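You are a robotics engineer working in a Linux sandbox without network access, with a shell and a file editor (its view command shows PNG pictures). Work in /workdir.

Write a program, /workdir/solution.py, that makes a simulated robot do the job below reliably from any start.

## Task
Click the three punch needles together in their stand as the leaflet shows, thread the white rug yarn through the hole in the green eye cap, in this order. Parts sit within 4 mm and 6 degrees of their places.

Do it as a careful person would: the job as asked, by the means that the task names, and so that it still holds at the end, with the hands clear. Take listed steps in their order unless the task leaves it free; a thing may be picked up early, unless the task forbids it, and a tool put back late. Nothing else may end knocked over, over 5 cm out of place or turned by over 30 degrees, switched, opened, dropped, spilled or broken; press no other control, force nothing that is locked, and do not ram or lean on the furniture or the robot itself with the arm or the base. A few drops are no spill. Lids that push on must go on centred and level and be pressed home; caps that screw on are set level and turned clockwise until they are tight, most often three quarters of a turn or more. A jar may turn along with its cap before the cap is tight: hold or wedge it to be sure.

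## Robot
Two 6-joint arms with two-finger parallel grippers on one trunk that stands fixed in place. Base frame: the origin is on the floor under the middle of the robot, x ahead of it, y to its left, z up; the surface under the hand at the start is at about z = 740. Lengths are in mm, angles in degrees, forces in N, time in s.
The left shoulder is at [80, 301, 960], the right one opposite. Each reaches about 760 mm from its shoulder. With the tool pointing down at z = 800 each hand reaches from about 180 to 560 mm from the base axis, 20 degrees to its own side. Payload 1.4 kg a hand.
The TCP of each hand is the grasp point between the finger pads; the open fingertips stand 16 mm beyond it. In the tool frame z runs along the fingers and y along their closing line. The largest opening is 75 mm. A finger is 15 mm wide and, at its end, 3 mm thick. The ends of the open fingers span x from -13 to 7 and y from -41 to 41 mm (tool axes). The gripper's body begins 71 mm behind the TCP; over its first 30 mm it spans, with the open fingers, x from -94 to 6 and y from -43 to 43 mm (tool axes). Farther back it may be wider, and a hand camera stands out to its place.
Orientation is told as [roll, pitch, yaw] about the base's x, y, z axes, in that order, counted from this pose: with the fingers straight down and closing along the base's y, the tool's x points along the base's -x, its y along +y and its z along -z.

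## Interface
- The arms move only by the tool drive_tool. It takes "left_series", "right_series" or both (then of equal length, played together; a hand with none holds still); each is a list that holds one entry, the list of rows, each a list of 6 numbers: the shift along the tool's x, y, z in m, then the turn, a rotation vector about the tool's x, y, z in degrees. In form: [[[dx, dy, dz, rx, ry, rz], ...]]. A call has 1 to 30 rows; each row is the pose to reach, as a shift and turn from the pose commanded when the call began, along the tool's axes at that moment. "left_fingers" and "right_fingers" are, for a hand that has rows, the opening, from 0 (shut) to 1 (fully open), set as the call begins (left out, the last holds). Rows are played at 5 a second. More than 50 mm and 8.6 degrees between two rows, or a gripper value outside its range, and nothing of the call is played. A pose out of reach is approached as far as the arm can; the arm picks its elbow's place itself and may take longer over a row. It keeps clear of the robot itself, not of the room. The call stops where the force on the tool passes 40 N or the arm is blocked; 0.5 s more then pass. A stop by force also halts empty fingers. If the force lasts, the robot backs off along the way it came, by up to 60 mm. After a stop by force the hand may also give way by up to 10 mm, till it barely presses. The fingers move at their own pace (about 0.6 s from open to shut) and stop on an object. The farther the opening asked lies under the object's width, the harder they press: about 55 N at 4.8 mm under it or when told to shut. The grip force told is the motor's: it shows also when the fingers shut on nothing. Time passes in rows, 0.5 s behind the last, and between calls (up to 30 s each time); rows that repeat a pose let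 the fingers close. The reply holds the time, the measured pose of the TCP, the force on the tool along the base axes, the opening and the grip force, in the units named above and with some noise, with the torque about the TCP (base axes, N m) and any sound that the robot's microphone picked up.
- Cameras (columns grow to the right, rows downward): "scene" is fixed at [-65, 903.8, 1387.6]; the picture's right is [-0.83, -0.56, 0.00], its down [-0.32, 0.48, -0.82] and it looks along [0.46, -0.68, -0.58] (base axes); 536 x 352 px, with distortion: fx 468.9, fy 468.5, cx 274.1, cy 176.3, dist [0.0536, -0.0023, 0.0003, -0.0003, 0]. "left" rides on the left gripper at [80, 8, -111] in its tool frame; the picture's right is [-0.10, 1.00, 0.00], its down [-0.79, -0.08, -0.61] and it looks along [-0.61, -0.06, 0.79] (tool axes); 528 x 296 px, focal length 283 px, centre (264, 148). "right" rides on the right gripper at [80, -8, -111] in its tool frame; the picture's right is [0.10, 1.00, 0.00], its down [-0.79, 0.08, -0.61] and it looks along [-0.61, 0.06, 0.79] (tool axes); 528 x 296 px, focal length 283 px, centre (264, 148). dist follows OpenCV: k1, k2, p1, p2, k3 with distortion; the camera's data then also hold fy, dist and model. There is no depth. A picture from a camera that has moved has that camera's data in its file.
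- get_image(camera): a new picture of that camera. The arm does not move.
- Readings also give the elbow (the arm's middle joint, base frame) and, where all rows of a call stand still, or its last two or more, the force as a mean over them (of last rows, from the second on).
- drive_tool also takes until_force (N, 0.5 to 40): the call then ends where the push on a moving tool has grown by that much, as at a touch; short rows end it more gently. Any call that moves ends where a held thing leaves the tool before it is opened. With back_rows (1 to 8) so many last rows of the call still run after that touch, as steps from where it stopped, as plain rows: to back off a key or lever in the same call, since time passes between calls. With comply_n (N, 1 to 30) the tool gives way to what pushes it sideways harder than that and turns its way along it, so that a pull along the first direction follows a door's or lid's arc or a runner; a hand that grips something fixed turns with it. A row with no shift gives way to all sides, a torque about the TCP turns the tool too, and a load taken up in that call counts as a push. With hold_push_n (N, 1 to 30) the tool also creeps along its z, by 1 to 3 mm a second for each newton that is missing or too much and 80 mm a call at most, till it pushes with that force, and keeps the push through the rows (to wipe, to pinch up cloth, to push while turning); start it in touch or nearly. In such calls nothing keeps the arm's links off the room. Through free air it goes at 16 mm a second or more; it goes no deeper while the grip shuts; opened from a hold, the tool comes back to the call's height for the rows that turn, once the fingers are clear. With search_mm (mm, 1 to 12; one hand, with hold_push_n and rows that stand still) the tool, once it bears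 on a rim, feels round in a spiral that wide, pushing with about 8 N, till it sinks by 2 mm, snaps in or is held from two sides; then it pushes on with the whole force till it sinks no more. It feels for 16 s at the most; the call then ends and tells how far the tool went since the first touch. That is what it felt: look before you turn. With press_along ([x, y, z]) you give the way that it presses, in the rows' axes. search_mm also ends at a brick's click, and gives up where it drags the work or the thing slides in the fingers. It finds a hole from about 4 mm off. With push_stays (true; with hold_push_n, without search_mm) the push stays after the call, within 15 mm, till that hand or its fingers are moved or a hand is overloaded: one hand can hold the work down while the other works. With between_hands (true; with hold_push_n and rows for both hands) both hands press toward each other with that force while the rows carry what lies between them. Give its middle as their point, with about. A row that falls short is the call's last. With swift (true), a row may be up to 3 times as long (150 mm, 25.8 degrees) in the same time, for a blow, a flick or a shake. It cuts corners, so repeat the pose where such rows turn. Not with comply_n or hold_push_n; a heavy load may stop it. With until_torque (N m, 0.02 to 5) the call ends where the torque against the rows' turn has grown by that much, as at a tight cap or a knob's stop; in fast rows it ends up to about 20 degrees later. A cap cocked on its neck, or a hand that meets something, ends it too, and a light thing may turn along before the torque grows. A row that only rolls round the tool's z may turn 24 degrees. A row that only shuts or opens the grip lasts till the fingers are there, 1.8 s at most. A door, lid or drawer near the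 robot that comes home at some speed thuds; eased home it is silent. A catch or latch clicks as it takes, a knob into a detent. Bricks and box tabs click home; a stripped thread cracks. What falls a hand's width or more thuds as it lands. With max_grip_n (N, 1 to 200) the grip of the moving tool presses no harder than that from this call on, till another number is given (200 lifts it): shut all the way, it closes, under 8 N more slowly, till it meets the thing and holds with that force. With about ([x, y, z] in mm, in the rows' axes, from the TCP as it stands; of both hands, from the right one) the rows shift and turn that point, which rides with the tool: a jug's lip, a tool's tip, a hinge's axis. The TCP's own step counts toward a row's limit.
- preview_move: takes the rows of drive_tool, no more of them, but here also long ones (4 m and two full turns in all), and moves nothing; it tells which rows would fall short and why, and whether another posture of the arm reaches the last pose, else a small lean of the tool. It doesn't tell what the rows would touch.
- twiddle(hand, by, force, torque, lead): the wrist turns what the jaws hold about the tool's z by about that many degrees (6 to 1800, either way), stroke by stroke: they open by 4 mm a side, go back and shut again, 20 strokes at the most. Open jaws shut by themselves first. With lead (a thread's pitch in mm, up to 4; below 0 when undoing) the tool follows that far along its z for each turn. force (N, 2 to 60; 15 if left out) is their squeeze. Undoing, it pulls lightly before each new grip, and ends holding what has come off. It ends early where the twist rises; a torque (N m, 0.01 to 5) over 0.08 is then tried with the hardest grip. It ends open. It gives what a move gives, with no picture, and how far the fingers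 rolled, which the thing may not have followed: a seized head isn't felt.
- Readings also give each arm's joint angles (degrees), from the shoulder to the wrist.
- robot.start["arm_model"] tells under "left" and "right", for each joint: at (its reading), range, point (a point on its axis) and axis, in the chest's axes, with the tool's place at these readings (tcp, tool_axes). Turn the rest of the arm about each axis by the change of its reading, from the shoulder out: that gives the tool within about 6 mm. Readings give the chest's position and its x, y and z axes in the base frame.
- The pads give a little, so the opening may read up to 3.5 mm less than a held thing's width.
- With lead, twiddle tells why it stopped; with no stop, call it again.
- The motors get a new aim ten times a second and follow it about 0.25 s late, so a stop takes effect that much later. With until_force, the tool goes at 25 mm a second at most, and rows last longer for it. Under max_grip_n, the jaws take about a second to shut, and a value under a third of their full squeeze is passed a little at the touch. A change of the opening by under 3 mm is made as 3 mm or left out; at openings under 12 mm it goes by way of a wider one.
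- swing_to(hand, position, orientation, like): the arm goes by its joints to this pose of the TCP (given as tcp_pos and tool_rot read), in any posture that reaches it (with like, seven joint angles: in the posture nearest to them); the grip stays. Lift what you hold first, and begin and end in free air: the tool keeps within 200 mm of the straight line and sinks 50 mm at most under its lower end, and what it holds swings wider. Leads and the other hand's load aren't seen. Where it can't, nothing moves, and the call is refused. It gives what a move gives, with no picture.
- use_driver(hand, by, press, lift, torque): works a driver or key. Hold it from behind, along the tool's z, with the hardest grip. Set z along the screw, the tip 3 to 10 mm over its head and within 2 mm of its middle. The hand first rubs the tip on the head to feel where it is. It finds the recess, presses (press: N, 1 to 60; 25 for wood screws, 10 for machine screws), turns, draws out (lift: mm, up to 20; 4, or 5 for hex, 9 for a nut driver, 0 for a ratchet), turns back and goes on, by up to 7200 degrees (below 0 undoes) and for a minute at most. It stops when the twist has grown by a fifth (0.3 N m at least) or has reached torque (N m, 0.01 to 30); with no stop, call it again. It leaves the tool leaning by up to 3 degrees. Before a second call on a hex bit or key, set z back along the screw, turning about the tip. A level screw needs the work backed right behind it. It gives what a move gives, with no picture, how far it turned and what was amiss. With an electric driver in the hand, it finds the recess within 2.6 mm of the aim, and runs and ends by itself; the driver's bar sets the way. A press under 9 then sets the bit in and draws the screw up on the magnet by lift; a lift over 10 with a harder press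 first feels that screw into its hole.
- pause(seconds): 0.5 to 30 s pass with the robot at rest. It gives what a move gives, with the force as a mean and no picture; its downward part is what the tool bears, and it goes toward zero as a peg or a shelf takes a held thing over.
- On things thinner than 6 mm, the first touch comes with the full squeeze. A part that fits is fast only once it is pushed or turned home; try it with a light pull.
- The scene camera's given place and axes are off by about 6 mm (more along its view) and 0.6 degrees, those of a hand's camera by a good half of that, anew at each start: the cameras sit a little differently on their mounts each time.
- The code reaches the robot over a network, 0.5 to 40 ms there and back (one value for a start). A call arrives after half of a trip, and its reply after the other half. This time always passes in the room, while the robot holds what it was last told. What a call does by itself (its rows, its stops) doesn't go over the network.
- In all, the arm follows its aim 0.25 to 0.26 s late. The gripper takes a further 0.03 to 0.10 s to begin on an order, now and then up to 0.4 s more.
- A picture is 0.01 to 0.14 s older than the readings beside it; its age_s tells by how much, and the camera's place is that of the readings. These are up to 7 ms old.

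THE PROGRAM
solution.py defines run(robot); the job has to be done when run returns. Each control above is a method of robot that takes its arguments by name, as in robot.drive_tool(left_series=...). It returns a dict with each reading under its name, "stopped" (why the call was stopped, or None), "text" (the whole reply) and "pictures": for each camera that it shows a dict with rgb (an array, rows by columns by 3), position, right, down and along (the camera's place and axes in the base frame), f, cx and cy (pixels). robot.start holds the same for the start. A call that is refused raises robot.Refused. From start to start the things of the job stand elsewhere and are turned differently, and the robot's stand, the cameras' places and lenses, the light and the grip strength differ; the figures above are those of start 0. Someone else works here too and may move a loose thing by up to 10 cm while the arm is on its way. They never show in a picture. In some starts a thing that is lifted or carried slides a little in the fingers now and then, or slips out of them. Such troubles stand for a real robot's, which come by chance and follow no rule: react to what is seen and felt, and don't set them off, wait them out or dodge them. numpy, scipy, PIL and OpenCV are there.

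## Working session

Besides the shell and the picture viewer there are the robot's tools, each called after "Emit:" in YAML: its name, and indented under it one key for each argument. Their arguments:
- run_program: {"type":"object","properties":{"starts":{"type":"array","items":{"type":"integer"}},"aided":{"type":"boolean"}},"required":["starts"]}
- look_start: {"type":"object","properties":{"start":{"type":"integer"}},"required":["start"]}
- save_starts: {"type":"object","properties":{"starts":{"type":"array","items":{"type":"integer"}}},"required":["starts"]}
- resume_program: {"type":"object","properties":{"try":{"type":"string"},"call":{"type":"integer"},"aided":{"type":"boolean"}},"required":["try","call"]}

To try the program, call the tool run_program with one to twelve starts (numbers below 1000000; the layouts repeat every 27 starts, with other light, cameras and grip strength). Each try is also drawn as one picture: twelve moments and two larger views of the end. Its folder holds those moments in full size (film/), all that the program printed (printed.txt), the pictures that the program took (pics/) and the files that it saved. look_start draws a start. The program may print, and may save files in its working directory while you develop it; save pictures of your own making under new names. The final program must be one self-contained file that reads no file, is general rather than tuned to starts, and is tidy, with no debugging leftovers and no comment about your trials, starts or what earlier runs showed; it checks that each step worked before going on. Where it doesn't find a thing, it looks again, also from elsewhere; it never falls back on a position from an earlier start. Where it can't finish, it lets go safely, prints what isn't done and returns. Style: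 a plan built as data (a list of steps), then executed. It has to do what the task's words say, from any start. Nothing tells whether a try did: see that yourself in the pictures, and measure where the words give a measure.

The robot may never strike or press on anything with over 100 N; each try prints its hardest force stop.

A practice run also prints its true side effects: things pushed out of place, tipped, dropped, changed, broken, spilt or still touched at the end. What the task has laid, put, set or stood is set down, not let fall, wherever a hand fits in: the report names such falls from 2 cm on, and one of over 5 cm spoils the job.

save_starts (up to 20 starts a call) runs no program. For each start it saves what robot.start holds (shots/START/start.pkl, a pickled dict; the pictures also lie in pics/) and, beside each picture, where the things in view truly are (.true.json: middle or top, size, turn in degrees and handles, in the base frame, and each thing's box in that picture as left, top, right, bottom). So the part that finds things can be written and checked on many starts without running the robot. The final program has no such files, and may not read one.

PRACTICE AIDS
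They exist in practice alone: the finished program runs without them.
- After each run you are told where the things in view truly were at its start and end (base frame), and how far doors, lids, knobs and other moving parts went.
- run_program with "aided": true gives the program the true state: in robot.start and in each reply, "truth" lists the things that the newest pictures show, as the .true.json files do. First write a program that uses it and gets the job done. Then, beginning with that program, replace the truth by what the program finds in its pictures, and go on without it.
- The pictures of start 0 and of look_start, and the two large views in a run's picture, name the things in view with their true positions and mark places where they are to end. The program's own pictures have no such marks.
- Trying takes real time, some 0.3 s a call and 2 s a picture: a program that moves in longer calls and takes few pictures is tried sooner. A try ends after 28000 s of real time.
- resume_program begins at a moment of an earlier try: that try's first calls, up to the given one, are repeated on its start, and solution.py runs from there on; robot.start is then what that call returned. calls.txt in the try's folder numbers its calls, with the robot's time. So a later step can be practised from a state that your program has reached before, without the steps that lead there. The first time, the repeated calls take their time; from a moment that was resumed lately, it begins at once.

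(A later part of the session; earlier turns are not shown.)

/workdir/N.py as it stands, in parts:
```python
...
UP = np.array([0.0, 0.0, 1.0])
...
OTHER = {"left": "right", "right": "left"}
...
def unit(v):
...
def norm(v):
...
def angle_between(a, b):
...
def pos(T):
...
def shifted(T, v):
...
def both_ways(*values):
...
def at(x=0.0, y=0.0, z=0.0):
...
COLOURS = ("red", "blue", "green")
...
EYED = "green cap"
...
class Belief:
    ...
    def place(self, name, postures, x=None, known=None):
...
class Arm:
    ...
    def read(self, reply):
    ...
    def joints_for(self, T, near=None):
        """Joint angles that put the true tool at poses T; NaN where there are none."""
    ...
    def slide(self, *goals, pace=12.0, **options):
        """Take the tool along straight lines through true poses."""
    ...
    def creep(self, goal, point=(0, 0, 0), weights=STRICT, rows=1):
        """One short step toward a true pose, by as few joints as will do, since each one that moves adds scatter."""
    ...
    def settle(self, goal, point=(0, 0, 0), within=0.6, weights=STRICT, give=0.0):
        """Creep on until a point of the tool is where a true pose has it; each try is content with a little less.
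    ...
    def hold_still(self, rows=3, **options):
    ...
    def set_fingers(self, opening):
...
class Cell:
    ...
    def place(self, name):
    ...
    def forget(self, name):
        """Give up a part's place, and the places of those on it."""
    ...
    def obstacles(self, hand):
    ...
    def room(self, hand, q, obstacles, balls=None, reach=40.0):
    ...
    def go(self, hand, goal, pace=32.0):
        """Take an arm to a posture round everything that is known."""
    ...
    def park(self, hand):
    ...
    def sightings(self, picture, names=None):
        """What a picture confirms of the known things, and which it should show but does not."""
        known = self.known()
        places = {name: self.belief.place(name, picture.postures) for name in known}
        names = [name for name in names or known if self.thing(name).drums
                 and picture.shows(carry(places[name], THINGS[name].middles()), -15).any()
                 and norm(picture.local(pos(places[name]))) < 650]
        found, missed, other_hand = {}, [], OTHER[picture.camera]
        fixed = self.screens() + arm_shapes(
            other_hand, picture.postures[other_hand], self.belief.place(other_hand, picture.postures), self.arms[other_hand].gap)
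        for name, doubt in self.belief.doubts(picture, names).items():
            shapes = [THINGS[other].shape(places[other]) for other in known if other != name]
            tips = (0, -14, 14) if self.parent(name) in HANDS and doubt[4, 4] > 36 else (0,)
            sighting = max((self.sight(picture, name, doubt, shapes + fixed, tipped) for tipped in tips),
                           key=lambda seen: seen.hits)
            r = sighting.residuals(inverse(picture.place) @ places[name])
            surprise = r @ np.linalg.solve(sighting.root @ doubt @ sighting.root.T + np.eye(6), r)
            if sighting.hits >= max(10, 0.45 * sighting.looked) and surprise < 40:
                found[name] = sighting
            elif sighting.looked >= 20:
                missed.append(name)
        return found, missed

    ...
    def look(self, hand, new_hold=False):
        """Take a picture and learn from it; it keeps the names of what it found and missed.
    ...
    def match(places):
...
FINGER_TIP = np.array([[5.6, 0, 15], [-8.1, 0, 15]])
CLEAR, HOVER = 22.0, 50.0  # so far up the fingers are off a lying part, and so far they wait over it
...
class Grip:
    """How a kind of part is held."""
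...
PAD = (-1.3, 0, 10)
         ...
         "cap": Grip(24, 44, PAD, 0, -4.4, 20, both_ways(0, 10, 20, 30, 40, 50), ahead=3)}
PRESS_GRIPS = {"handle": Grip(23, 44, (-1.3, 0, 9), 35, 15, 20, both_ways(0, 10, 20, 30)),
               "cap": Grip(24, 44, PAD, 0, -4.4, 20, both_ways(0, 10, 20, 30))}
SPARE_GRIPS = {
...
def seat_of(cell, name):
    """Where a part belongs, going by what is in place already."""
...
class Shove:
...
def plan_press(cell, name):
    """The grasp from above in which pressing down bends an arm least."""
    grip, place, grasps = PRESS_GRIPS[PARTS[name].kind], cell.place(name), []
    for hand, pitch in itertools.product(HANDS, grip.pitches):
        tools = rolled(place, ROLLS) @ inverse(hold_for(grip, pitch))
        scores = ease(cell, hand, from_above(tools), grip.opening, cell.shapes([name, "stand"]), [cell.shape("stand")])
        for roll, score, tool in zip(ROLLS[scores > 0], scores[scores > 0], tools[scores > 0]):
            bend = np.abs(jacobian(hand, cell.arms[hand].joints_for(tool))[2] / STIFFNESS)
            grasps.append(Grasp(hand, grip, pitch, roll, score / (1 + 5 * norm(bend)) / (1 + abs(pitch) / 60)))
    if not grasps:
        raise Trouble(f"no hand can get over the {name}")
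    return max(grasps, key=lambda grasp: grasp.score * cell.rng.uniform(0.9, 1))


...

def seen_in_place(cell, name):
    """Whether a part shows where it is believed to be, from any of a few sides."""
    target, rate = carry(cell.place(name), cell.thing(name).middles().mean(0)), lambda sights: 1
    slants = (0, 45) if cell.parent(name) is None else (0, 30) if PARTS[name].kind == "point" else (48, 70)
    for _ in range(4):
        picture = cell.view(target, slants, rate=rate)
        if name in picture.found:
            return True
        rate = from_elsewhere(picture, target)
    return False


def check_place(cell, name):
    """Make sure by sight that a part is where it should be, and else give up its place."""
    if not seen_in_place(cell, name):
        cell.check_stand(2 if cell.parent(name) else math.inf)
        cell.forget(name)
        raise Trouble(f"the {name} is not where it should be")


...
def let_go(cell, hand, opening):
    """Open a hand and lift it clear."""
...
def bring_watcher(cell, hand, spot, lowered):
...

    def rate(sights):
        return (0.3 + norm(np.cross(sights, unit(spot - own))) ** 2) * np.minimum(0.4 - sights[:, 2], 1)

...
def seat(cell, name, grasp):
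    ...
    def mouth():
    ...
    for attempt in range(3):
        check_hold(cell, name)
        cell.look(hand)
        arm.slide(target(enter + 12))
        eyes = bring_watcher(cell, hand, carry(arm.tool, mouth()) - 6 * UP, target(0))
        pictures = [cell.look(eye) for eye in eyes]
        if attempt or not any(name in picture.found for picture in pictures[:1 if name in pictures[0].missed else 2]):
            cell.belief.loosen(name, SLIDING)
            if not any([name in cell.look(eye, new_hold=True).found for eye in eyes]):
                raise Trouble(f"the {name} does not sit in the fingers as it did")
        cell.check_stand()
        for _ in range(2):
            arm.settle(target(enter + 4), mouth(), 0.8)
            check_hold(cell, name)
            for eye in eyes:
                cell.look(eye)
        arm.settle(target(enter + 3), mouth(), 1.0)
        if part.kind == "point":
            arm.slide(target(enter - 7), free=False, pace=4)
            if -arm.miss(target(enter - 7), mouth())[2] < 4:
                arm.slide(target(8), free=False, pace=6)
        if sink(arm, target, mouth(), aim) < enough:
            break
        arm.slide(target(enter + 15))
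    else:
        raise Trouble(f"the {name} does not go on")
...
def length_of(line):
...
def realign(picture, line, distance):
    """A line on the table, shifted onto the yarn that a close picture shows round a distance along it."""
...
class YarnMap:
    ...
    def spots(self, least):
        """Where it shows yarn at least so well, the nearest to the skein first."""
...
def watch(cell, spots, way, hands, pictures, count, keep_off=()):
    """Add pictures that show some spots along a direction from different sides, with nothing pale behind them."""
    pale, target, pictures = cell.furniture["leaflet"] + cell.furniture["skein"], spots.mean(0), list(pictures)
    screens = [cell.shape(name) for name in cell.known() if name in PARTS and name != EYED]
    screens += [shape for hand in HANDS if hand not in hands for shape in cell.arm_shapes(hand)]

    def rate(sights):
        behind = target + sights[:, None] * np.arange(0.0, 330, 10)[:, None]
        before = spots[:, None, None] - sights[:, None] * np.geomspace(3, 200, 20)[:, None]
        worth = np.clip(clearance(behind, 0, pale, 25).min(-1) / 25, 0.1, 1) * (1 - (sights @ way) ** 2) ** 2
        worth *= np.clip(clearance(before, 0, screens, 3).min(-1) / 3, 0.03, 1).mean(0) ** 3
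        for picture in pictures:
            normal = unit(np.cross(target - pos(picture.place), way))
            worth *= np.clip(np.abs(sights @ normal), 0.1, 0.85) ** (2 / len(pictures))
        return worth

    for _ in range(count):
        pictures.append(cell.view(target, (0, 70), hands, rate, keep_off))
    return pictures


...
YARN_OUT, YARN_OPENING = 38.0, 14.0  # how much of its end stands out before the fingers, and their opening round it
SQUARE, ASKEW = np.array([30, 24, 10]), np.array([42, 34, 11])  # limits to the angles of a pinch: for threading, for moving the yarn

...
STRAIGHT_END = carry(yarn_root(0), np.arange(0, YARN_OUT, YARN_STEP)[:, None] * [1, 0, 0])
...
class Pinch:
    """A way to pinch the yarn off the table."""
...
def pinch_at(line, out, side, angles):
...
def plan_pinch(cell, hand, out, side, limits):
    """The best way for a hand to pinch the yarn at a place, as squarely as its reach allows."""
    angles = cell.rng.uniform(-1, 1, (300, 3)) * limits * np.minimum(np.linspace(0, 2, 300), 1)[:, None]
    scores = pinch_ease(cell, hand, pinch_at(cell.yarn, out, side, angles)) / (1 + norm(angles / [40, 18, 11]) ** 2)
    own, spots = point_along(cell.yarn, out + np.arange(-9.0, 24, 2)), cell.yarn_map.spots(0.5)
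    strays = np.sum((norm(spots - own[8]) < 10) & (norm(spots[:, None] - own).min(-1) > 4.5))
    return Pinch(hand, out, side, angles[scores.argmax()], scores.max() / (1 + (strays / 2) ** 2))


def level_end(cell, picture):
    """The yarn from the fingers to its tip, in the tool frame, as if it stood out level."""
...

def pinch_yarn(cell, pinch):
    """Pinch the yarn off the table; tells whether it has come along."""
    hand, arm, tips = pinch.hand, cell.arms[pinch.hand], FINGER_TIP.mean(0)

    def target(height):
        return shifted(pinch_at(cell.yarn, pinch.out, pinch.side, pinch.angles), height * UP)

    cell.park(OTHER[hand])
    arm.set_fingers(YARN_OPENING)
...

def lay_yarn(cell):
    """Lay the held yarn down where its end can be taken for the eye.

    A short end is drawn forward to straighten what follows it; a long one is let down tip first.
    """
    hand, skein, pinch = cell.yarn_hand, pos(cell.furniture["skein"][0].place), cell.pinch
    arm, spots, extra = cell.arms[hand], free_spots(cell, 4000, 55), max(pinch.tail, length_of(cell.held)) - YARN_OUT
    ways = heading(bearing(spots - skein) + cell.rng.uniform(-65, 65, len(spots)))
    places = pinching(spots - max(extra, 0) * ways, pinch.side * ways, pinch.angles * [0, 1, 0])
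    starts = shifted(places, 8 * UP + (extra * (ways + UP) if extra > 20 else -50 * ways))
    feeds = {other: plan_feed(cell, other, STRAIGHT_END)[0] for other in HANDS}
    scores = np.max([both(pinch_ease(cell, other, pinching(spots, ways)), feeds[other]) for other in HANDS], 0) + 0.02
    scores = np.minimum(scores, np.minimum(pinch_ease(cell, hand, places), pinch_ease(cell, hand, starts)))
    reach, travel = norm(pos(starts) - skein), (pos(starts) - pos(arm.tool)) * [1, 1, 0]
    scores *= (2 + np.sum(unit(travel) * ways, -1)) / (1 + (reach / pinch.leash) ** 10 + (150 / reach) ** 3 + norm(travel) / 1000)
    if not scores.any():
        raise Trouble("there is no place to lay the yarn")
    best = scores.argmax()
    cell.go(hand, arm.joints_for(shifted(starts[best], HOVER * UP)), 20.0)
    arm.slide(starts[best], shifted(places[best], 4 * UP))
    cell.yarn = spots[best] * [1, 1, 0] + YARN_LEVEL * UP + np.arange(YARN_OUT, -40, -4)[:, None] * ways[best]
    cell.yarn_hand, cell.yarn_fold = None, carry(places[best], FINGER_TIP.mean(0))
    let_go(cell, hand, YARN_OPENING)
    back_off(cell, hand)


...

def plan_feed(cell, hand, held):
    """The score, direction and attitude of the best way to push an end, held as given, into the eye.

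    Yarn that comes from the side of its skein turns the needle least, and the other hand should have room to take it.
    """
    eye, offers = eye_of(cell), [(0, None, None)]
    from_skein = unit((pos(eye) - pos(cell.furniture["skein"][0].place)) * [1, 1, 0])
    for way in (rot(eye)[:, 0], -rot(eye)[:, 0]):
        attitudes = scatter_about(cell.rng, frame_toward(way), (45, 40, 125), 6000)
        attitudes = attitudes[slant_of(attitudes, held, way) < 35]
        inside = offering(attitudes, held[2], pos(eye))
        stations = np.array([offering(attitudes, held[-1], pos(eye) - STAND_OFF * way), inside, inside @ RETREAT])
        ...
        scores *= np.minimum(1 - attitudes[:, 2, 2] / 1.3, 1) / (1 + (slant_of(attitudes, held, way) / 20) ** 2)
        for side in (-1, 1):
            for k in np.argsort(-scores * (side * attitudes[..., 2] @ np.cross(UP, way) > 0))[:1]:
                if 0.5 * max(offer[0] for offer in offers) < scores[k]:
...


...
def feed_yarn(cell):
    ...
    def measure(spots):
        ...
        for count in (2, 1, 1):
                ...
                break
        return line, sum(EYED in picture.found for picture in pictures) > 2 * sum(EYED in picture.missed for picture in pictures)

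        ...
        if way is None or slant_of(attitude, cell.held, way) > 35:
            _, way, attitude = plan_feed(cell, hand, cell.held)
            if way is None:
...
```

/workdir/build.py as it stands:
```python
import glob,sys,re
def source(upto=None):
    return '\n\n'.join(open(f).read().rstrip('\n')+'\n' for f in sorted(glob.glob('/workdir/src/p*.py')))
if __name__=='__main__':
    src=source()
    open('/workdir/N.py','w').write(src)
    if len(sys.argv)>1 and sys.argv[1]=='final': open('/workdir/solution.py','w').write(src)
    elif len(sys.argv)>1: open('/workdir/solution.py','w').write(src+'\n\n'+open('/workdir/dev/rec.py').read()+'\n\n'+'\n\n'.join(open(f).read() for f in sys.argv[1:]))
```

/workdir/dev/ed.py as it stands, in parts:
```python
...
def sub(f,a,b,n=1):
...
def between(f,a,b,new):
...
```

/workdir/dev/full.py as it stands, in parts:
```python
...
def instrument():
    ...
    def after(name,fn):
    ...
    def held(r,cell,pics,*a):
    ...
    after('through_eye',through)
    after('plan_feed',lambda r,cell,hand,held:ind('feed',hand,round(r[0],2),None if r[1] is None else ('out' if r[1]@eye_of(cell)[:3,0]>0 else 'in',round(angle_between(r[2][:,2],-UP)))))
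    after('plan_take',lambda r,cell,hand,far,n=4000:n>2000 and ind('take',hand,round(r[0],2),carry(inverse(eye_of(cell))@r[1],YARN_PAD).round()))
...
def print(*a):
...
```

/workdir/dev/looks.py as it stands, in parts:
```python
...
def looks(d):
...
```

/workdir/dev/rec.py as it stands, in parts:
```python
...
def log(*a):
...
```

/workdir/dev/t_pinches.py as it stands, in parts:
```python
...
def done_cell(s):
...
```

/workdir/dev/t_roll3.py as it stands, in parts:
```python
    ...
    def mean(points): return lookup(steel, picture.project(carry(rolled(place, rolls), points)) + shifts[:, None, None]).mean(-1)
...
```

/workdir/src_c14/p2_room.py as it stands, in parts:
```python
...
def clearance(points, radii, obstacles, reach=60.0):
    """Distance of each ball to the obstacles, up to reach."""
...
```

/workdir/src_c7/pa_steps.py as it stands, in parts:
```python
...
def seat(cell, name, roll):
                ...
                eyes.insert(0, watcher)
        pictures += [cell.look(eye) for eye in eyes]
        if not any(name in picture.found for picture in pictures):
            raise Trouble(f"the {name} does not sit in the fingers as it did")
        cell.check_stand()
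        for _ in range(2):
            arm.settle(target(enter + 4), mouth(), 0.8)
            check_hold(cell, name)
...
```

```bash
cd /workdir/dev; export OMP_NUM_THREADS=1 OPENBLAS_NUM_THREADS=1; cat t_pinches.py | head -30; cat ed.py; cat ../src/p5*.py
```

```text
from hlib import *
def done_cell(s):
    c=pickle.load(open(f'/workdir/v/cell_{s}.pkl','rb'))
    for a in c.arms.values(): a.motor=PARK.copy();a.belief=c.belief;a.gap=0
    for n in PARTS: c.belief.put(n,seat_on_support(n),(.1,)*6,support_of(n))
    return c
def one(s):
    c=done_cell(s);out=f'{s:2d} end {c.yarn[0,:2].round()} dir {bearing(c.yarn[0]-point_along(c.yarn,45)):.0f} eye {pos(eye_of(c))[:2].round()}'
    for h in HANDS:
        f=plan_feed(c,h,STRAIGHT_END);out+=f' | {h[0]} feed {f[0]:.2f}'
        for lim in ([10,13,12],[25,20,19],[40,32,19]):
            p=plan_pinch(c,h,38,1,np.array(lim));out+=f' {p.score:.2f}'
        out+=str(p.angles.round()) if p.score else ''
    return out
if __name__=='__main__':
    from multiprocessing import Pool
    print('\n'.join(Pool(2).map(one,sorted(int(f[16:-4]) for f in glob.glob('/workdir/v/cell_*.pkl')),1)))
import os; os.chdir("/workdir")
def sub(f,a,b,n=1):
    f=f if '/' in f else 'src/'+[x for x in __import__('os').listdir('src') if x.startswith(f)][0]
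    s=open(f).read();assert a in s,(f,a);open(f,'w').write(s.replace(a,b,n))
def between(f,a,b,new):
    f=f if '/' in f else 'src/'+[x for x in __import__('os').listdir('src') if x.startswith(f)][0]
    s=open(f).read();i=s.index(a);j=s.index(b,i+1) if b else len(s);open(f,'w').write(s[:i]+new+s[j:])
# ---------------------------------------------------------------- estimating where everything is

ARM_ERRORS = {  # mean and spread of what makes a tool lie off its reading
    "base": ((0, 0, -3, 0, -0.9, 0), (12, 5, 5, 0.5, 0.5, 0.5)),
    "zero": ((0, 0, 0, 0, 0, 0), (0.6, 0.6, 0.5, 2.6, 2, 2.6)),
    "bend": ((0, 0.03, 0.04, 0.4, 0.6, 0.07), (0.001, 0.03, 0.03, 0.25, 0.25, 0.1)),
    "flange": ((0.7, 0.1, -0.5, 0, 0.1, 0), (0.8, 0.6, 0.8, 0.25, 0.25, 0.2)),
    "stretch": ((-2, 0, 0, 0, 0, 0), (4, 0.01, 1.3, 0.01, 0.25, 0.01)),
    "drift": ((0, 0, 0, 0, 0, 0), (0.4, 0.4, 0.4, 0.08, 0.08, 0.08)),
}
SCENE_SPREAD = (8, 8, 12, 0.8, 0.8, 0.8)


class Belief:
    """One Gaussian over the errors of the arms and the scene camera and the places of the things."""

    def __init__(self, scene_told, mounts):
        self.mean, self.cov = np.zeros(0), np.zeros((0, 0))
        self.slots, self.frames, self.mounts = {}, {}, mounts
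        self.reset_arms()
        self.put("scene", scene_told, SCENE_SPREAD)

    def reset_arms(self, flange_doubt=0.0):
        for hand, (error, (mean, spread)) in itertools.product(HANDS, ARM_ERRORS.items()):
            self.renew((hand, error), spread, mean)
        for hand in HANDS:
            self.loosen((hand, "flange"), np.repeat([flange_doubt, 0], 3))

    def error(self, hand, kind, x=None):
        return (self.mean if x is None else x)[..., self.slots[hand, kind]]

    def renew(self, key, spread, mean=0.0):
        if key not in self.slots:
            self.slots[key] = slice(len(self.mean), len(self.mean) + 6)
            self.mean, self.cov = np.append(self.mean, np.zeros(6)), block_diag(self.cov, np.eye(6))
        slot = self.slots[key]
        self.mean[slot] = mean
        self.cov[slot, :] = self.cov[:, slot] = 0
        self.cov[slot, slot] = np.diag(np.square(spread))

    def put(self, name, relative, spread, parent=None):
        """Start afresh on a thing, at a pose in the frame of its parent: the base, a hand or a thing."""
        self.frames[name] = parent, relative
        self.renew(name, spread)

    def loosen(self, key, spread):
        self.cov[self.slots[key], self.slots[key]] += np.diag(np.square(spread))

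    def roll(self, name, degrees):
        """Turn the frame of a round thing about its own axis."""
        (parent, relative), slot, R = self.frames[name], self.slots[name], about(2, degrees)
        self.frames[name] = parent, relative @ pose(R, np.zeros(3))
        change = block_diag(R.T, R.T)
        self.mean[slot] = change @ self.mean[slot]
        self.cov[slot, :] = change @ self.cov[slot, :]
        self.cov[:, slot] = self.cov[:, slot] @ change.T

    def travel(self, hand, degrees):
        """An arm's local error fades as it moves on."""
        keep, slot = math.exp(-degrees / 60), self.slots[hand, "drift"]
        self.mean[slot] *= keep
        self.cov[slot, :] *= keep
        self.cov[:, slot] *= keep
        self.loosen((hand, "drift"), np.multiply(ARM_ERRORS["drift"][1], math.sqrt(1 - keep**2)))

    def tool(self, hand, q, x=None):
        """The true pose of a tool at joint angles q."""
        base, zero, bend, flange, stretch, drift = (self.error(hand, kind, x) for kind in ARM_ERRORS)
        foot, plane = at(*arm_base(hand)), about(2, -SIDE[hand] * q[..., 0])
        bent = forward(hand, q + zero + bend * weight_torques(hand, q))
        tool = foot @ nudge(base) @ inverse(foot) @ bent @ nudge(flange + drift)
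        stretch = stretch * np.exp((35 - np.maximum(q[..., 2:3], 28)) / 15)
        return pose(turn(spin(plane, stretch[..., 3:])) @ rot(tool), pos(tool) + spin(plane, stretch[..., :3]))

    def relative(self, name, x=None):
        return self.frames[name][1] @ nudge((self.mean if x is None else x)[..., self.slots[name]])

    def place(self, name, postures, x=None, known=None):
        known = {} if known is None else known
        if name not in known:
            if name in HANDS:
                known[name] = self.tool(name, postures[name], x)
            elif self.frames[name][0] is None:
                known[name] = self.relative(name, x)
            else:
                known[name] = self.place(self.frames[name][0], postures, x, known) @ self.relative(name, x)
        return known[name]

    def camera(self, picture, x=None, known=None):
        return self.place(picture.camera, picture.postures, x, known) @ self.mounts.get(picture.camera, np.eye(4))

    def trials(self, x):
        return x + 1e-3 * np.vstack([np.zeros(len(x)), np.eye(len(x))])

    def spread_between(self, poses):
        """Covariance of a nudge of the first pose, given the poses of all trial states."""
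        J = offset_of(poses[0], poses[1:]).T / 1e-3
        return J @ self.cov @ J.T

    def doubts(self, picture, names):
        """For each thing, the covariance of its pose as seen from the picture's camera."""
        x, known = self.trials(self.mean), {}
        back = inverse(self.camera(picture, x, known))
        return {name: self.spread_between(back @ self.place(name, picture.postures, x, known)) for name in names}

    def absorb(self, views, shake=0.3, rounds=2):
        """Take in pictures with their sightings; shake scales the error that each picture has on its own."""
        size, x = len(self.mean), self.mean.copy()
        prior = np.linalg.inv(self.cov)
        own = shake * np.array(ARM_ERRORS["drift"][1])
        shakes = np.zeros((len(views), 6))
        for turn_number in range(rounds):
            H, g, eliminated = prior.copy(), prior @ (self.mean - x), []
            for (picture, sightings), now in zip(views, shakes):
                trial, known = self.trials(np.concatenate([x, now])), {}
                back = inverse(self.camera(picture, trial, known) @ nudge(trial[:, size:] * own))
                A, b = block_diag(np.zeros((size, size)), np.eye(6)), np.concatenate([np.zeros(size), -now])
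                for name, sighting in sightings.items():
                    r = sighting.residuals(back @ self.place(name, picture.postures, trial, known))
                    J = (r[1:] - r[0]).T / 1e-3
                    weight = 1 / (1 + r[0] @ r[0] / 30) if turn_number > rounds // 2 - 1 else 1.0
                    A, b = A + weight * J.T @ J, b - weight * J.T @ r[0]
                solved = np.linalg.solve(A[size:, size:], np.column_stack([A[size:, :size], b[size:]]))
                H += A[:size, :size] - A[:size, size:] @ solved[:, :size]
                g += b[:size] - A[:size, size:] @ solved[:, size]
                eliminated.append(solved)
            step = np.linalg.solve(H, g)
            x += step
            shakes += [solved[:, size] - solved[:, :size] @ step for solved in eliminated]
        self.mean, self.cov = x, np.linalg.inv((H + H.T) / 2)
        for (picture, _), now in zip(views, shakes):
            picture.place = self.camera(picture) @ nudge(now * own)
```

```bash
cd /workdir; export OMP_NUM_THREADS=1 OPENBLAS_NUM_THREADS=1; python3 - <<'E'
import sys;sys.path.insert(0,'/workdir/dev')
from ed import *
sub('p9','''20, both_ways(0, 10, 20, 30)),
               "cap": Grip(24, 44, PAD, 0, -4.4, 20, both_ways(0, 10, 20, 30))}''','''20, both_ways(0, 10, 20, 30, 40, 50, 60)),
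               "cap": Grip(24, 44, PAD, 0, -4.4, 20, both_ways(0, 10, 20, 30, 40, 50))}''')
sub('p9','/ (1 + abs(pitch) / 60)))','/ (1 + abs(pitch) / 60 + (pitch / 42) ** 6)))')
E
python3 build.py; ls v/cell_*.pkl | wc -l; cat > dev/t_press.py <<'E'
from t_pinches import *
def one(s):
    c=done_cell(s);out=f'{s:2d}'
    for kind in ('cap','handle'):
        for col in COLOURS:
            try: g=plan_press(c,f'{col} {kind}');out+=f' | {g.hand[0]} p{g.pitch:3d} {g.score:.2f}'
            except Trouble: out+=' | NONE'
        for col in COLOURS: c.belief.frames.pop(f'{col} cap',None)
    return out+str(np.round([pos(c.place(f'{col} handle'))[:2] for col in ('red','green')]).tolist())
if __name__=='__main__':
    from multiprocessing import Pool
    print('\n'.join(Pool(2).map(one,sorted(int(f[16:-4]) for f in glob.glob('/workdir/v/cell_*.pkl')),1)))
E
cd dev; timeout 500 python3 t_press.py
```

```text
19
 0 | l p 30 0.17 | l p 20 0.23 | l p 10 0.29 | l p 20 0.19 | l p 20 0.23 | l p 10 0.30[[505.0, 97.0], [484.0, 246.0]]
 1 | l p  0 0.39 | l p 10 0.30 | l p 20 0.23 | l p  0 0.40 | l p  0 0.33 | l p 20 0.23[[361.0, 231.0], [509.0, 210.0]]
 2 | l p 10 0.29 | l p 20 0.25 | l p 30 0.12 | l p 10 0.32 | l p 20 0.25 | l p 30 0.15[[404.0, 89.0], [554.0, 87.0]]
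 4 | l p  0 0.42 | l p  0 0.38 | l p 10 0.33 | l p  0 0.41 | l p  0 0.39 | l p  0 0.34[[276.0, 192.0], [422.0, 224.0]]
 7 | l p 20 0.23 | l p 20 0.20 | l p 30 0.16 | l p 20 0.23 | l p 20 0.22 | l p 30 0.15[[495.0, 159.0], [490.0, 9.0]]
 8 | l p  0 0.36 | l p  0 0.37 | l p  0 0.37 | l p  0 0.37 | l p  0 0.39 | l p  0 0.39[[322.0, 105.0], [358.0, 251.0]]
 9 | l p 10 0.32 | l p 10 0.30 | l p 20 0.25 | l p 10 0.32 | l p 10 0.31 | l p 20 0.25[[453.0, 245.0], [456.0, 95.0]]
10 | l p 30 0.17 | l p 20 0.25 | l p 10 0.33 | l p 30 0.16 | l p 10 0.30 | l p  0 0.34[[490.0, 32.0], [347.0, 78.0]]
11 | l p 10 0.31 | l p 10 0.28 | l p 20 0.24 | l p 10 0.31 | l p 10 0.30 | l p 20 0.23[[457.0, 202.0], [457.0, 52.0]]
12 | l p 20 0.27 | l p 20 0.27 | l p 20 0.26 | l p 20 0.27 | l p 20 0.27 | l p 20 0.26[[457.0, 308.0], [464.0, 158.0]]
14 | l p 20 0.26 | l p 30 0.18 | l p 40 0.10 | l p 10 0.27 | l p 30 0.18 | l p 40 0.10[[444.0, 126.0], [594.0, 126.0]]
15 | l p 30 0.17 | l p 30 0.17 | l p 30 0.15 | l p 20 0.19 | l p 30 0.17 | l p 30 0.16[[553.0, 252.0], [552.0, 102.0]]
16 | l p 20 0.24 | l p 20 0.19 | l p 30 0.14 | l p 20 0.24 | l p 20 0.20 | l p 30 0.16[[488.0, 165.0], [504.0, 16.0]]
17 | l p 20 0.25 | l p 20 0.21 | l p 30 0.17 | l p 20 0.24 | l p 20 0.23 | l p 30 0.17[[504.0, 197.0], [502.0, 47.0]]
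18 | l p 20 0.25 | l p 20 0.25 | l p 20 0.20 | l p 20 0.26 | l p 20 0.25 | l p 20 0.22[[520.0, 304.0], [520.0, 154.0]]
20 | l p  0 0.40 | l p  0 0.35 | l p 10 0.31 | l p  0 0.41 | l p  0 0.36 | l p 10 0.31[[327.0, 293.0], [471.0, 336.0]]
21 | l p 20 0.22 | l p 30 0.17 | l p 40 0.10 | l p 20 0.24 | l p 30 0.17 | l p 30 0.10[[519.0, 146.0], [525.0, -3.0]]
23 | l p 20 0.17 | l p 10 0.30 | l p  0 0.35 | l p 20 0.19 | l p 10 0.30 | l p  0 0.36[[532.0, 163.0], [382.0, 162.0]]
26 | l p  0 0.39 | l p  0 0.38 | l p 10 0.34 | l p  0 0.39 | l p  0 0.39 | l p  0 0.37[[351.0, 261.0], [368.0, 410.0]]
```

```bash
cd /workdir; cat > dev/t_seatlooks.py <<'E'
import re,glob,collections
C=collections.Counter();ex=collections.defaultdict(list)
for d in sorted(glob.glob('/workdir/runs/03[5-9]_*')+glob.glob('/workdir/runs/04*')):
    try: L=open(d+'/log.txt').read().split('\n')
    except: continue
    cur=None
    for l in L:
        if m:=re.match(r' *>seat (\w+ \w+) (\w)',l): cur=[m[1],m[2],''];continue
        if cur:
            if m:=re.match(r' *look (\d+) (\w) found \d+ missed (\[.*?\]) (.*?): (\S+)',l):
                ch='o' if m[2]==cur[1] else 'w'
                cur[2]+=ch.upper() if m[5]!='-' else ('x' if ch=='w' else 'y') if cur[0] in m[3] else ch
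            elif re.match(r' *>|.*TROUBLE',l):
                k=(cur[0].split()[1],cur[2],'T' if 'TROUBLE' in l else '');C[k]+=1;ex[k].append(d.split('/')[-1]+' '+cur[0]);cur=None
for k,v in sorted(C.items()): print(k,v,ex[k][:2] if v<3 else '')
E
python3 dev/t_seatlooks.py
```

```text
('cap', 'OWOWOWO', '') 26 
('cap', 'OWOWOWy', '') 1 ['039_start64 green cap']
('cap', 'OWOWOwO', '') 2 ['039_start59 blue cap', '040_start92 red cap']
('cap', 'OWOwOWO', '') 1 ['040_start78 green cap']
('cap', 'OWOwOwO', '') 5 
('cap', 'OWyWyWy', '') 1 ['040_start104 blue cap']
('cap', 'OwOWOWO', '') 1 ['039_start59 red cap']
('cap', 'OwOwOwO', '') 24 
('cap', 'OxOWOWOWOOwOwOwOwO', '') 1 ['040_start98 green cap']
('cap', 'OxOxOwOwOOwOxOwOwO', '') 1 ['039_start54 green cap']
('handle', 'OWOWOWO', '') 51 
('handle', 'OWOWOWOOWOWOWOWO', '') 2 ['039_start58 red handle', '040_start104 green handle']
('handle', 'OWOWOWOOWOWOWOWOOWOWOWOWO', '') 1 ['039_start60 red handle']
('handle', 'OWOWOWOOWOWOWOWOOWOWOWOWO', 'T') 3 
('handle', 'OWOWyWy', '') 1 ['040_start107 blue handle']
('handle', 'OWOxOxO', '') 2 ['040_start82 green handle', '040_start92 blue handle']
('handle', 'OWOxOxOOxOxOxOxO', '') 1 ['040_start92 green handle']
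('handle', 'OwOwOwO', '') 1 ['040_start102 green handle']
('handle', 'OxOWOxOxO', '') 1 ['039_start60 blue handle']
('handle', 'OxOxOWOWO', '') 1 ['040_start68 green handle']
('handle', 'OxOxOxOxO', '') 3 
('handle', 'yWOWOWO', '') 1 ['040_start102 blue handle']
('point', 'OWOWOWO', '') 27 
('point', 'OWOWOWOOWOWOWOWO', '') 1 ['039_start58 red point']
('point', 'OWOWOWOOWOWOWOWOOWOWOWOWO', 'T') 1 ['040_start92 red point']
('point', 'OWOWOWOOWOWyxyxy', '') 1 ['040_start89 red point']
('point', 'OWOWOWy', '') 2 ['040_start102 green point', '040_start89 green point']
('point', 'OWOWOwO', '') 1 ['040_start102 red point']
('point', 'OWOWyWO', '') 1 ['040_start92 blue point']
('point', 'OWOWyWy', '') 3 
('point', 'OWOwOWO', '') 1 ['039_start63 red point']
('point', 'OWOwOwO', '') 1 ['039_start78 red point']
('point', 'OWOxOwO', '') 1 ['040_start107 blue point']
('point', 'OWoWowo', '') 1 ['040_start78 blue point']
('point', 'OWyWOWO', '') 1 ['040_start96 green point']
('point', 'OWyWyWO', '') 1 ['039_start61 red point']
('point', 'OWyWyWy', '') 1 ['039_start66 red point']
('point', 'OWyWyWyOWOWywOwO', '') 1 ['040_start98 blue point']
('point', 'OwOWOwO', '') 2 ['039_start59 green point', '040_start92 green point']
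('point', 'OwOwOWO', '') 1 ['039_start54 blue point']
('point', 'OwOwOwO', '') 4 
('point', 'OwOwywy', '') 1 ['039_start68 blue point']
('point', 'OxOWOwOWOOwOWOwOwO', '') 1 ['040_start68 blue point']
('point', 'OxOwOwOwOOwOwOwOwy', '') 1 ['039_start66 green point']
('point', 'OxOwy', 'T') 1 ['040_start68 blue point']
('point', 'OxOxOWyxO', '') 1 ['039_start54 green point']
('point', 'OxOxOwOwO', '') 2 ['040_start96 blue point', '040_start97 blue point']
('point', 'OxOxOxOwO', '') 1 ['039_start60 red point']
('point', 'oWoWoWo', '') 1 ['039_start57 green point']
('point', 'owowy', 'T') 1 ['039_start78 blue point']
('point', 'yWOWOWO', '') 5 
('point', 'yWyWOWO', '') 1 ['040_start104 green point']
('point', 'yWyWyWy', '') 2 ['039_start76 red point', '040_start82 green point']
('point', 'yWyWyWyOWOWOWyWy', '') 1 ['040_start78 green point']
('point', 'ywOwOwO', '') 2 ['039_start61 blue point', '040_start100 green point']
('point', 'ywywy', 'T') 1 ['039_start63 green point']
```

```bash
cd /workdir/dev; export OMP_NUM_THREADS=1 OPENBLAS_NUM_THREADS=1; cat pinches.py; cat > t_lev.py <<'E'
from looks import *
import re,glob
for d in sorted(glob.glob('/workdir/runs/039_*')+glob.glob('/workdir/runs/04*')):
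    d=d.split('/')[-1]
    try: L=open(f'/workdir/runs/{d}/log.txt').read().split('\n')
    except: continue
    P=[];cur=None
    for l in L:
        if m:=re.match(r' *>pinch_yarn (\w+) out(\d+) side(\S+) \[(.*?)\]',l): cur=[m[1],int(m[2]),np.array(m[4].split(),float),[]];P.append(cur)
        elif re.match(r' *>',l): cur=None
        elif cur and (m:=re.match(r' *held (\d+) ',l)): cur[3].append(int(m[1])-1)
    P=[p for p in P if len(p[3])==2]
    want={k for p in P for k in p[3]};LK={k:(c,p) for k,n,c,p,T in looks(d) if k in want}
    for hand,out,ang,ks in P:
        R=[]
        for k in ks:
            c,p=LK[k];c.yarn_hand=hand;c.pinch=Pinch(hand,out,1,ang,1);R.append(level_end(c,p))
        n=min(map(len,R));a=norm(R[0][:n]-R[1][:n])
        print(d,ks,out,ang,[round(length_of(r)) for r in R],a[[min(i,n-1) for i in (2,4,6,8,12,16)]].round(1))
E
timeout 580 python3 t_lev.py
```

```text
import re,glob,sys,numpy as np
rows=[]
for f in sorted(glob.glob('/workdir/runs/03[7-9]_*/log.txt')+glob.glob('/workdir/runs/04*_*/log.txt')):
    L=open(f).read().split('\n')
    for i,l in enumerate(L):
        m=re.search(r'>pinch_yarn (\w+) out(\d+) side(-?1) \[(.*?)\] s([\d.]+) \[call (\d+)',l)
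        if not m: continue
        a=[round(float(x)) for x in m[4].split()];held=[];nxt=None;prev=None;tr=''
        for x in L[:i][::-1]:
            if (k:=re.search(r'yarn end \[(.*?)\]',x)): prev=np.array(k[1].split(),float);break
        for x in L[i+1:]:
            if (k:=re.search(r'held (\d+) (\d+)mm',x)) and len(held)<2: held.append((int(k[1]),int(k[2])))
            if 'TROUBLE' in x and not held: tr='TROUBLE'
            if '>feed_yarn' in x: nxt='feed';break
            if '>pinch_yarn' in x: break
            if (k:=re.search(r'yarn end \[(.*?)\]',x)): nxt=round(np.linalg.norm(np.array(k[1].split(),float)-prev)) if prev is not None else None;break
        rows.append((abs(a[2]),f.split('/')[3],m[1][0],m[2],m[3],a,held,nxt,tr,m[6]))
for r in sorted(rows):
    if r[0]>=3 or abs(r[5][1])>5 or r[7]!='feed': print(*r[1:])
print(len(rows))
039_start54 [187, 189] 38 [-0. -0.  0.] [38, 38] [0.  0.  0.  0.1 0.  0. ]
039_start57 [178, 180] 38 [0. 0. 0.] [38, 38] [0.1 0.  0.  0.  0.1 0. ]
039_start58 [210, 212] 38 [-0.  0. -0.] [34, 34] [0.1 0.4 1.  1.7 2.6 3.1]
039_start59 [221, 223] 38 [ 0. -0. -0.] [56, 64] [0.3 0.8 1.5 2.3 4.  4.7]
039_start59 [228, 230] 38 [-7. -3.  3.] [36, 36] [0.1 0.  0.  0.1 0.7 0.6]
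039_start60 [220, 222] 38 [-0. -0.  0.] [36, 38] [0.  0.1 0.1 0.4 0.8 1.1]
039_start61 [197, 199] 38 [0. 0. 0.] [34, 34] [0.  0.1 0.1 0.  0.  0.3]
039_start63 [196, 198] 38 [ 0. -0. -0.] [38, 38] [0.  0.  0.  0.1 0.1 0.3]
039_start64 [218, 220] 75 [12. -9.  1.] [68, 68] [0.2 0.4 0.5 0.5 0.8 1.4]
039_start64 [224, 226] 38 [-14.   6.   0.] [68, 38] [0.1 0.  0.1 0.4 0.1 0.3]
039_start66 [206, 208] 38 [-0. -0. -0.] [38, 38] [0.  0.  0.1 0.  0.1 0.1]
039_start76 [199, 201] 38 [ 0. -0. -0.] [40, 38] [ 0.7  1.7  2.6  3.9  6.9 10. ]
039_start76 [270, 272] 29 [-17.  -6. -10.] [24, 34] [ 6.1  9.  10.1  9.9  6.8  6.8]
039_start76 [303, 305] 160 [ -5. -10.  -5.] [68, 68] [0.1 0.3 0.3 0.3 0.1 0.1]
039_start76 [325, 327] 38 [-0.  0.  0.] [22, 0] [0. 0. 0. 0. 0. 0.]
039_start76 [428, 430] 38 [ 1.  0. -0.] [0, 0] [0. 0. 0. 0. 0. 0.]
039_start76 [435, 437] 33 [ 5.  0. -1.] [0, 0] [0. 0. 0. 0. 0. 0.]
039_start76 [466, 468] 23 [-42.  11.  -6.] [0, 0] [0. 0. 0. 0. 0. 0.]
040_start100 [198, 200] 38 [-0.  0. -0.] [36, 36] [0.3 0.7 1.2 1.7 2.9 4.1]
040_start102 [217, 219] 38 [ 6.  0. -0.] [38, 38] [0.  0.1 0.  0.1 0.1 0.1]
040_start104 [198, 200] 38 [-3. -3.  2.] [34, 36] [0.1 0.6 0.9 1.4 2.5 3.5]
040_start107 [198, 200] 38 [-25.   9.  -6.] [68, 68] [0.1 0.1 0.1 0.3 0.8 2.7]
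040_start107 [213, 215] 43 [-0. -0.  0.] [42, 42] [0.1 0.4 0.8 1.  0.6 0.1]
040_start68 [236, 238] 38 [29. 12. -2.] [34, 34] [0.  0.  0.  0.1 0.  0. ]
040_start68 [243, 245] 38 [-0. -0. -0.] [36, 36] [0. 0. 0. 0. 0. 0.]
040_start78 [213, 215] 38 [ 0. -0. -0.] [40, 38] [0.3 0.3 0.6 0.6 0.3 0.4]
040_start82 [219, 221] 38 [  4. -16.   9.] [52, 60] [ 5.7  8.1  8.9  9.4 11.1 12.8]
040_start82 [229, 231] 38 [ -3. -17.   9.] [52, 56] [ 6.3  8.1  8.6  8.8 10.2 11.1]
040_start82 [239, 241] 38 [ 25. -21.   4.] [28, 14] [ 6.7 13.5 20.5 24.1 24.1 24.1]
040_start82 [250, 252] 35 [ 0. -0.  0.] [32, 32] [0.  0.  0.1 0.1 0.1 0.2]
040_start82 [258, 260] 38 [ -8. -23.   6.] [58, 60] [0.2 0.6 0.9 1.1 2.  2.5]
040_start82 [267, 269] 33 [-0.  0. -0.] [34, 34] [0.  0.1 0.7 0.7 0.2 1.7]
040_start82 [303, 305] 38 [ 0. -0. -0.] [36, 36] [0.  0.  0.  0.1 0.1 0.2]
040_start82 [346, 348] 43 [ 0. -1. -0.] [40, 40] [ 0.1  0.1  0.7  3.3  9.5 16.9]
040_start82 [360, 362] 38 [-29.  10.  10.] [0, 0] [0. 0. 0. 0. 0. 0.]
040_start82 [366, 368] 38 [ 0. -0.  0.] [34, 36] [0.2 0.3 0.9 1.2 2.6 4.1]
040_start92 [231, 233] 38 [-0. -0. -0.] [36, 36] [0.  0.  0.1 0.  0.  0. ]
040_start96 [204, 206] 38 [-15.  16.   8.] [36, 0] [0. 0. 0. 0. 0. 0.]
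040_start96 [210, 212] 38 [-29. -30.  -9.] [0, 0] [0. 0. 0. 0. 0. 0.]
040_start96 [216, 218] 55 [13. 25. -9.] [26, 68] [ 0.9  1.7  2.3  3.3  8.8 11. ]
040_start96 [222, 224] 29 [-13.   6.  -0.] [24, 24] [0.2 0.4 0.5 0.8 1.1 1.1]
040_start96 [272, 274] 38 [ 0. -0. -0.] [44, 44] [0.1 0.1 0.3 0.3 0.  0.3]
040_start96 [280, 282] 167 [-30.  13.  -6.] [66, 68] [2.3 3.2 2.9 2.4 2.6 2.3]
040_start96 [312, 314] 38 [0. 0. 0.] [48, 48] [0. 0. 0. 0. 0. 0.]
040_start96 [319, 321] 38 [ 0. -0. -0.] [34, 36] [ 1.1  1.1  0.3  1.8  6.3 10.4]
040_start97 [200, 202] 38 [ 0. -0. -0.] [36, 54] [0.1 0.3 0.6 1.1 2.1 2.8]
040_start98 [206, 208] 38 [-0. -0. -0.] [36, 38] [0.  0.  0.  0.  0.1 0. ]
```

```bash
cd /workdir; export OMP_NUM_THREADS=1 OPENBLAS_NUM_THREADS=1; python3 - <<'E'
import sys;sys.path.insert(0,'/workdir/dev')
from ed import *
# seating
sub('p7','key=lambda seen: seen.hits)','key=lambda seen: 3 * seen.hits - seen.looked)')
sub('pa','''def seen_in_place(''','''def tally(pictures, name):
    """How many pictures have found a thing, and how many have missed it."""
    return sum(name in picture.found for picture in pictures), sum(name in picture.missed for picture in pictures)


def seen_in_place(''')
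sub('pa','''cell.look(eye, new_hold=True).found for eye in eyes]):''','''cell.look(eye, new_hold=True).found for eye in eyes[::-1]]):''')
sub('pa','''            for eye in eyes:
                cell.look(eye)
        arm.settle(target(enter + 3), mouth(), 1.0)
''','''            pictures += [cell.look(eye) for eye in eyes]
        found, missed = tally(pictures[-4:], name)
        if missed > 2 and not found:
            continue
        arm.settle(target(enter + 3), mouth(), 1.0)
''')
sub('pa','''        if not seen_in_place(cell, name):
            cell.forget(name)
    return''','''        if not seen_in_place(cell, name) or norm(pos(cell.place(name)) - pos(seat_of(cell, name))) > 5:
            cell.forget(name)
    return''')
# pinching
sub('pc','np.array([30, 24, 10]), np.array([42, 34, 11])','np.array([30, 24, 7]), np.array([42, 34, 10])')
sub('pc','norm(angles / [40, 18, 11])','norm(angles / [40, 22, 6])')
between('pc','def pinch_yarn(','def lay_yarn(','''def feel_table(arm, target, heights, free):
    """Lower the fingertips through some heights until they bear on the table; gives the last of them."""
    for height in heights:
        arm.creep(target(height), FINGER_TIP.mean(0), rows=3)
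        arm.hold_still(3)
        if height < 0 and arm.force[2] > max(4.5, free + 2):
            break
    return height


def pinch_yarn(cell, pinch):
    """Pinch the yarn off the table; tells whether it has come along.

    Jaws that lean rise off the table as they shut, so they are set down once more on the way.
    """
    hand, arm = pinch.hand, cell.arms[pinch.hand]

    def target(height):
        return shifted(pinch_at(cell.yarn, pinch.out, pinch.side, pinch.angles), height * UP)

    cell.park(OTHER[hand])
    arm.set_fingers(YARN_OPENING)
    cell.go(hand, arm.joints_for(target(35)))
    cell.yarn = realign(cell.look(hand), cell.yarn, pinch.out)
    arm.slide(target(7))
    arm.settle(target(6), FINGER_TIP.mean(0), 1.2)
    arm.hold_still(3)
    free = arm.force[2]
    height = feel_table(arm, target, (3, 1, -0.5, -2, -3.5, -5, -6.5, -8, -10), free)
    if abs(pinch.angles[2]) > 3:
        arm.set_fingers(6)
        feel_table(arm, target, height - np.array([1.5, 2.5, 3.5]), free + 1)
    arm.set_fingers(0)
    arm.hold_still(2)
    cell.yarn_hand, cell.pinch, cell.held = hand, pinch, STRAIGHT_END
    arm.slide(target(HOVER))
    first = level_end(cell, cell.look(hand))
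    arm.slide(max((arm.tool @ at(0, side, -10) for side in (-15, 15)),
                  key=lambda tool: np.nan_to_num(cell.room(hand, arm.joints_for(tool), cell.obstacles(hand)), nan=-99)))
    cell.held, longer = sorted((first, level_end(cell, cell.look(hand))), key=len)  # what lies behind it moves between the two
    if len(cell.held) < 5 or norm(cell.held[4] - longer[4]) > 5:
        arm.slide(target(8))
        arm.bumps.append(arm.tool)
        cell.yarn_hand = None
        let_go(cell, hand, YARN_OPENING)
    return cell.yarn_hand is not None


''')
# feeding
sub('pc','''def plan_feed(cell, hand, held):''','''def plan_feed(cell, hand, held, seen_at=None):''')
sub('pc','''    Yarn that comes from the side of its skein turns the needle least, and the other hand should have room to take it.
''','''    Yarn that comes from the side of its skein turns the needle least, and the other hand should have room to take it.
    An end that was seen in some attitude of the tool keeps its shape best where it droops the same way.
''')
sub('pc','''        for side in (-1, 1):
            for k in np.argsort''','''        if seen_at is not None:
            scores /= 1 + (angle_between(attitudes[:, 2], seen_at[2]) / 35) ** 2
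        for side in (-1, 1):
            for k in np.argsort''')
sub('pc','''            _, way, attitude = plan_feed(cell, hand, cell.held)''','''            _, way, attitude = plan_feed(cell, hand, cell.held, None if way is None else attitude)''')
sub('pc','''        return line, sum(EYED in picture.found for picture in pictures) > 2 * sum(EYED in picture.missed for picture in pictures)''',
'''        found, missed = tally(pictures, EYED)
        return line, found > 2 * missed''')
between('pb','    def rate(sights):\n        behind','    for _ in range(count):','''    def dark_ground(sights):
        behind = target + sights[..., None, :] * np.arange(0.0, 330, 10)[:, None]
        return np.clip(clearance(behind, 0, pale, 25).min(-1) / 25, 0.1, 1)

    def rate(sights):
        before = spots[:, None, None] - sights[:, None] * np.geomspace(3, 200, 20)[:, None]
        worth = dark_ground(sights) * (1 - (sights @ way) ** 2) ** 2
        worth *= np.clip(clearance(before, 0, screens, 3).min(-1) / 3, 0.03, 1).mean(0) ** 3
        taken = [unit(target - pos(picture.place)) for picture in pictures]
        for sight in taken:
            share = dark_ground(sight) / max(sum(map(dark_ground, taken)), 0.2)
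            worth *= np.clip(np.abs(sights @ unit(np.cross(sight, way))), 0.1, 0.85) ** (2 * share)
        return worth

''')
E
sed -n 1,60p src/p2_room.py | grep -n "def clearance" -A16; grep -n "def clearance" -A16 src/p*.py | head -30
```

```text
src/p2_room.py:103:def clearance(points, radii, obstacles, reach=60.0):
src/p2_room.py-104-    """Distance of each ball to the obstacles, up to reach."""
src/p2_room.py-105-    flat = points.reshape(-1, 3)
src/p2_room.py-106-    room, sizes = np.full(len(flat), float(reach)), np.resize(radii, len(flat))
src/p2_room.py-107-    squares = np.sum(flat**2, -1)
src/p2_room.py-108-    for shape in obstacles:
src/p2_room.py-109-        centre, size = shape.bounds()
src/p2_room.py-110-        near = squares - 2 * flat @ centre + centre @ centre < (size + reach + sizes) ** 2
src/p2_room.py-111-        if near.any():
src/p2_room.py-112-            room[near] = np.minimum(room[near], shape.distance(flat[near]) - sizes[near])
src/p2_room.py-113-    return room.reshape(points.shape[:-1])
src/p2_room.py-114-
src/p2_room.py-115-
src/p2_room.py-116-def body_room(hand, q, balls):
src/p2_room.py-117-    """How far an arm with these balls at its hand stays from the robot's trunk and both its upper arms."""
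src/p2_room.py-118-    shoulder, elbow, *_, tool = arm_chain(hand, q)
src/p2_room.py-119-    links, radii = link_balls(hand, q)
```

```bash
cd /workdir; export OMP_NUM_THREADS=1 OPENBLAS_NUM_THREADS=1; python3 - <<'E'
import sys;sys.path.insert(0,'/workdir/dev')
from ed import *
sub('dev/full.py',"after('plan_feed',lambda r,cell,hand,held:","after('plan_feed',lambda r,cell,hand,held,*a:")
E
python3 build.py; cat dev/smoke.py | head -70; cd dev; (timeout 560 python3 smoke.py 2 2>&1 | tail -8) & (timeout 560 python3 smoke.py 10 2>&1 | tail -8); wait
```

```text
from t_pinches import *
import t_shove,N,copy
for k,n,c0,P,T in looks('037_start26'): break
def send(a,aims,**o):
    a.aim=aims[-1].copy();a.motor=a.aim-np.clip(a.aim-a.motor,-DEAD_BAND,DEAD_BAND);a.force=np.zeros(3);a.snaps+=1
    for k,v in o.items():
        if k.endswith('fingers'): a.gap=v*75 if v or a.grip is None else a.grip.width
def snap(c,h):
    p=copy.copy(P);p.camera=h;p.maps={};p.gap,p.postures=c.arms[h].gap,c.postures;c.situate(p);return p
def look(c,h,new_hold=False):
    p=snap(c,h);p.found={n:0 for n in c.known()};p.missed=[];return p
Arm.send=send;Cell.look=look
fy=N.find_yarn
N.find_yarn=lambda c:True;N.locate=lambda c,n:None;N.read_eye=lambda *a:True
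le=N.level_end;N.level_end=lambda c,p:(le(c,p),STRAIGHT_END)[1];he=N.held_end;N.held_end=lambda c,p,e:(he(c,p,e),STRAIGHT_END)[1]
te=N.through_eye;CNT=[0]
def through(c,p):
    te(c,p);CNT[0]+=1;e=pos(eye_of(c));return [e+np.arange(0,36+30*(CNT[0]>1),2)[:,None]*c.threaded,e-np.arange(0,60,2)[:,None]*unit(c.threaded+UP)]
N.through_eye=through
def prep(c):
    c.__dict__.update(block_home=pos(c.furniture["point block"][0].place),clicked=set(),yarn_hand=None,threaded=None,held=None,stand_misses=0,yarn_fold=None,rng=np.random.default_rng(0))
    c.yarn_map=YarnMap(c)
    for a in c.arms.values(): a.aim=a.motor.copy();a.grip=None;a.bumps=[];a.slack=np.zeros(6);a.force=np.zeros(3);a.opening=a.gap;a.snaps=0
    return c
if __name__=='__main__':
    c=prep(done_cell(int(sys.argv[1])));t=time.time()
    take_yarn(c);print(c.pinch,time.time()-t)
    lay_yarn(c);print(c.yarn[0],time.time()-t)
    take_yarn(c);print(c.pinch,time.time()-t)
    feed_yarn(c);print(c.threaded,time.time()-t)
    draw_yarn(c);print(c.threaded,time.time()-t)
    check_yarn(c);recover(c)
    try: print(fy(c),time.time()-t);c.yarn_map.outermost(c)
    except Trouble as e: print(e)
Pinch(hand='right', out=np.float64(38.0), side=1, angles=array([ -0.16, -11.2 ,   0.99]), score=np.float64(0.7636631601273424), leash=np.float64(463.4), tail=np.float64(38.0)) 3.3020081520080566
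[ 336.28 -178.23  741.5 ] 5.274750232696533
Pinch(hand='right', out=np.float64(38.0), side=1, angles=array([ 0., -0., -0.]), score=np.float64(1.0), leash=np.float64(463.4), tail=np.float64(38.0)) 8.46273922920227
[-1.    0.02 -0.  ] 18.244062900543213
[-1.    0.02 -0.  ] 33.631147384643555
True 48.35588049888611
Pinch(hand='right', out=np.float64(43.0), side=1, angles=array([ 15.77, -10.94,  -0.71]), score=np.float64(0.7058301681084483), leash=np.float64(459.9), tail=np.float64(43.0)) 3.8116118907928467
[ 278.7  -179.23  741.5 ] 6.300910711288452
Pinch(hand='right', out=np.float64(38.0), side=1, angles=array([-0.,  0., -0.]), score=np.float64(1.0), leash=np.float64(463.4), tail=np.float64(38.0)) 10.273116827011108
[-0.95  0.3   0.  ] 21.754987239837646
[-0.95  0.3   0.  ] 39.13561010360718
True 59.32354426383972
```

```bash
cd /workdir; export OMP_NUM_THREADS=1 OPENBLAS_NUM_THREADS=1; cat dev/smoke2.py; (cd dev; timeout 500 python3 smoke2.py 2>&1 | tail -8); python3 build.py dev/trace.py dev/full.py; cp -r src src_c15
```

```text
from smoke import *
import t_shove4
for d,c,n in t_shove4.cases():
    prep(c);t=time.time()
    try: take_to_seat(c,n)
    except Trouble as e: print(e)
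    print(d,pos(c.furniture['point block'][0].place)-c.block_home,c.is_seated(n),time.time()-t)
038_start41 [-36.     0.46   0.  ] True 32.57158946990967
038_start28 [ -3.04 -35.87   0.  ] True 21.22370219230652
038_start37 [  2.29 -35.93   0.  ] True 14.98817253112793
038_start52 [-36.   0.   0.] True 10.53777551651001
```

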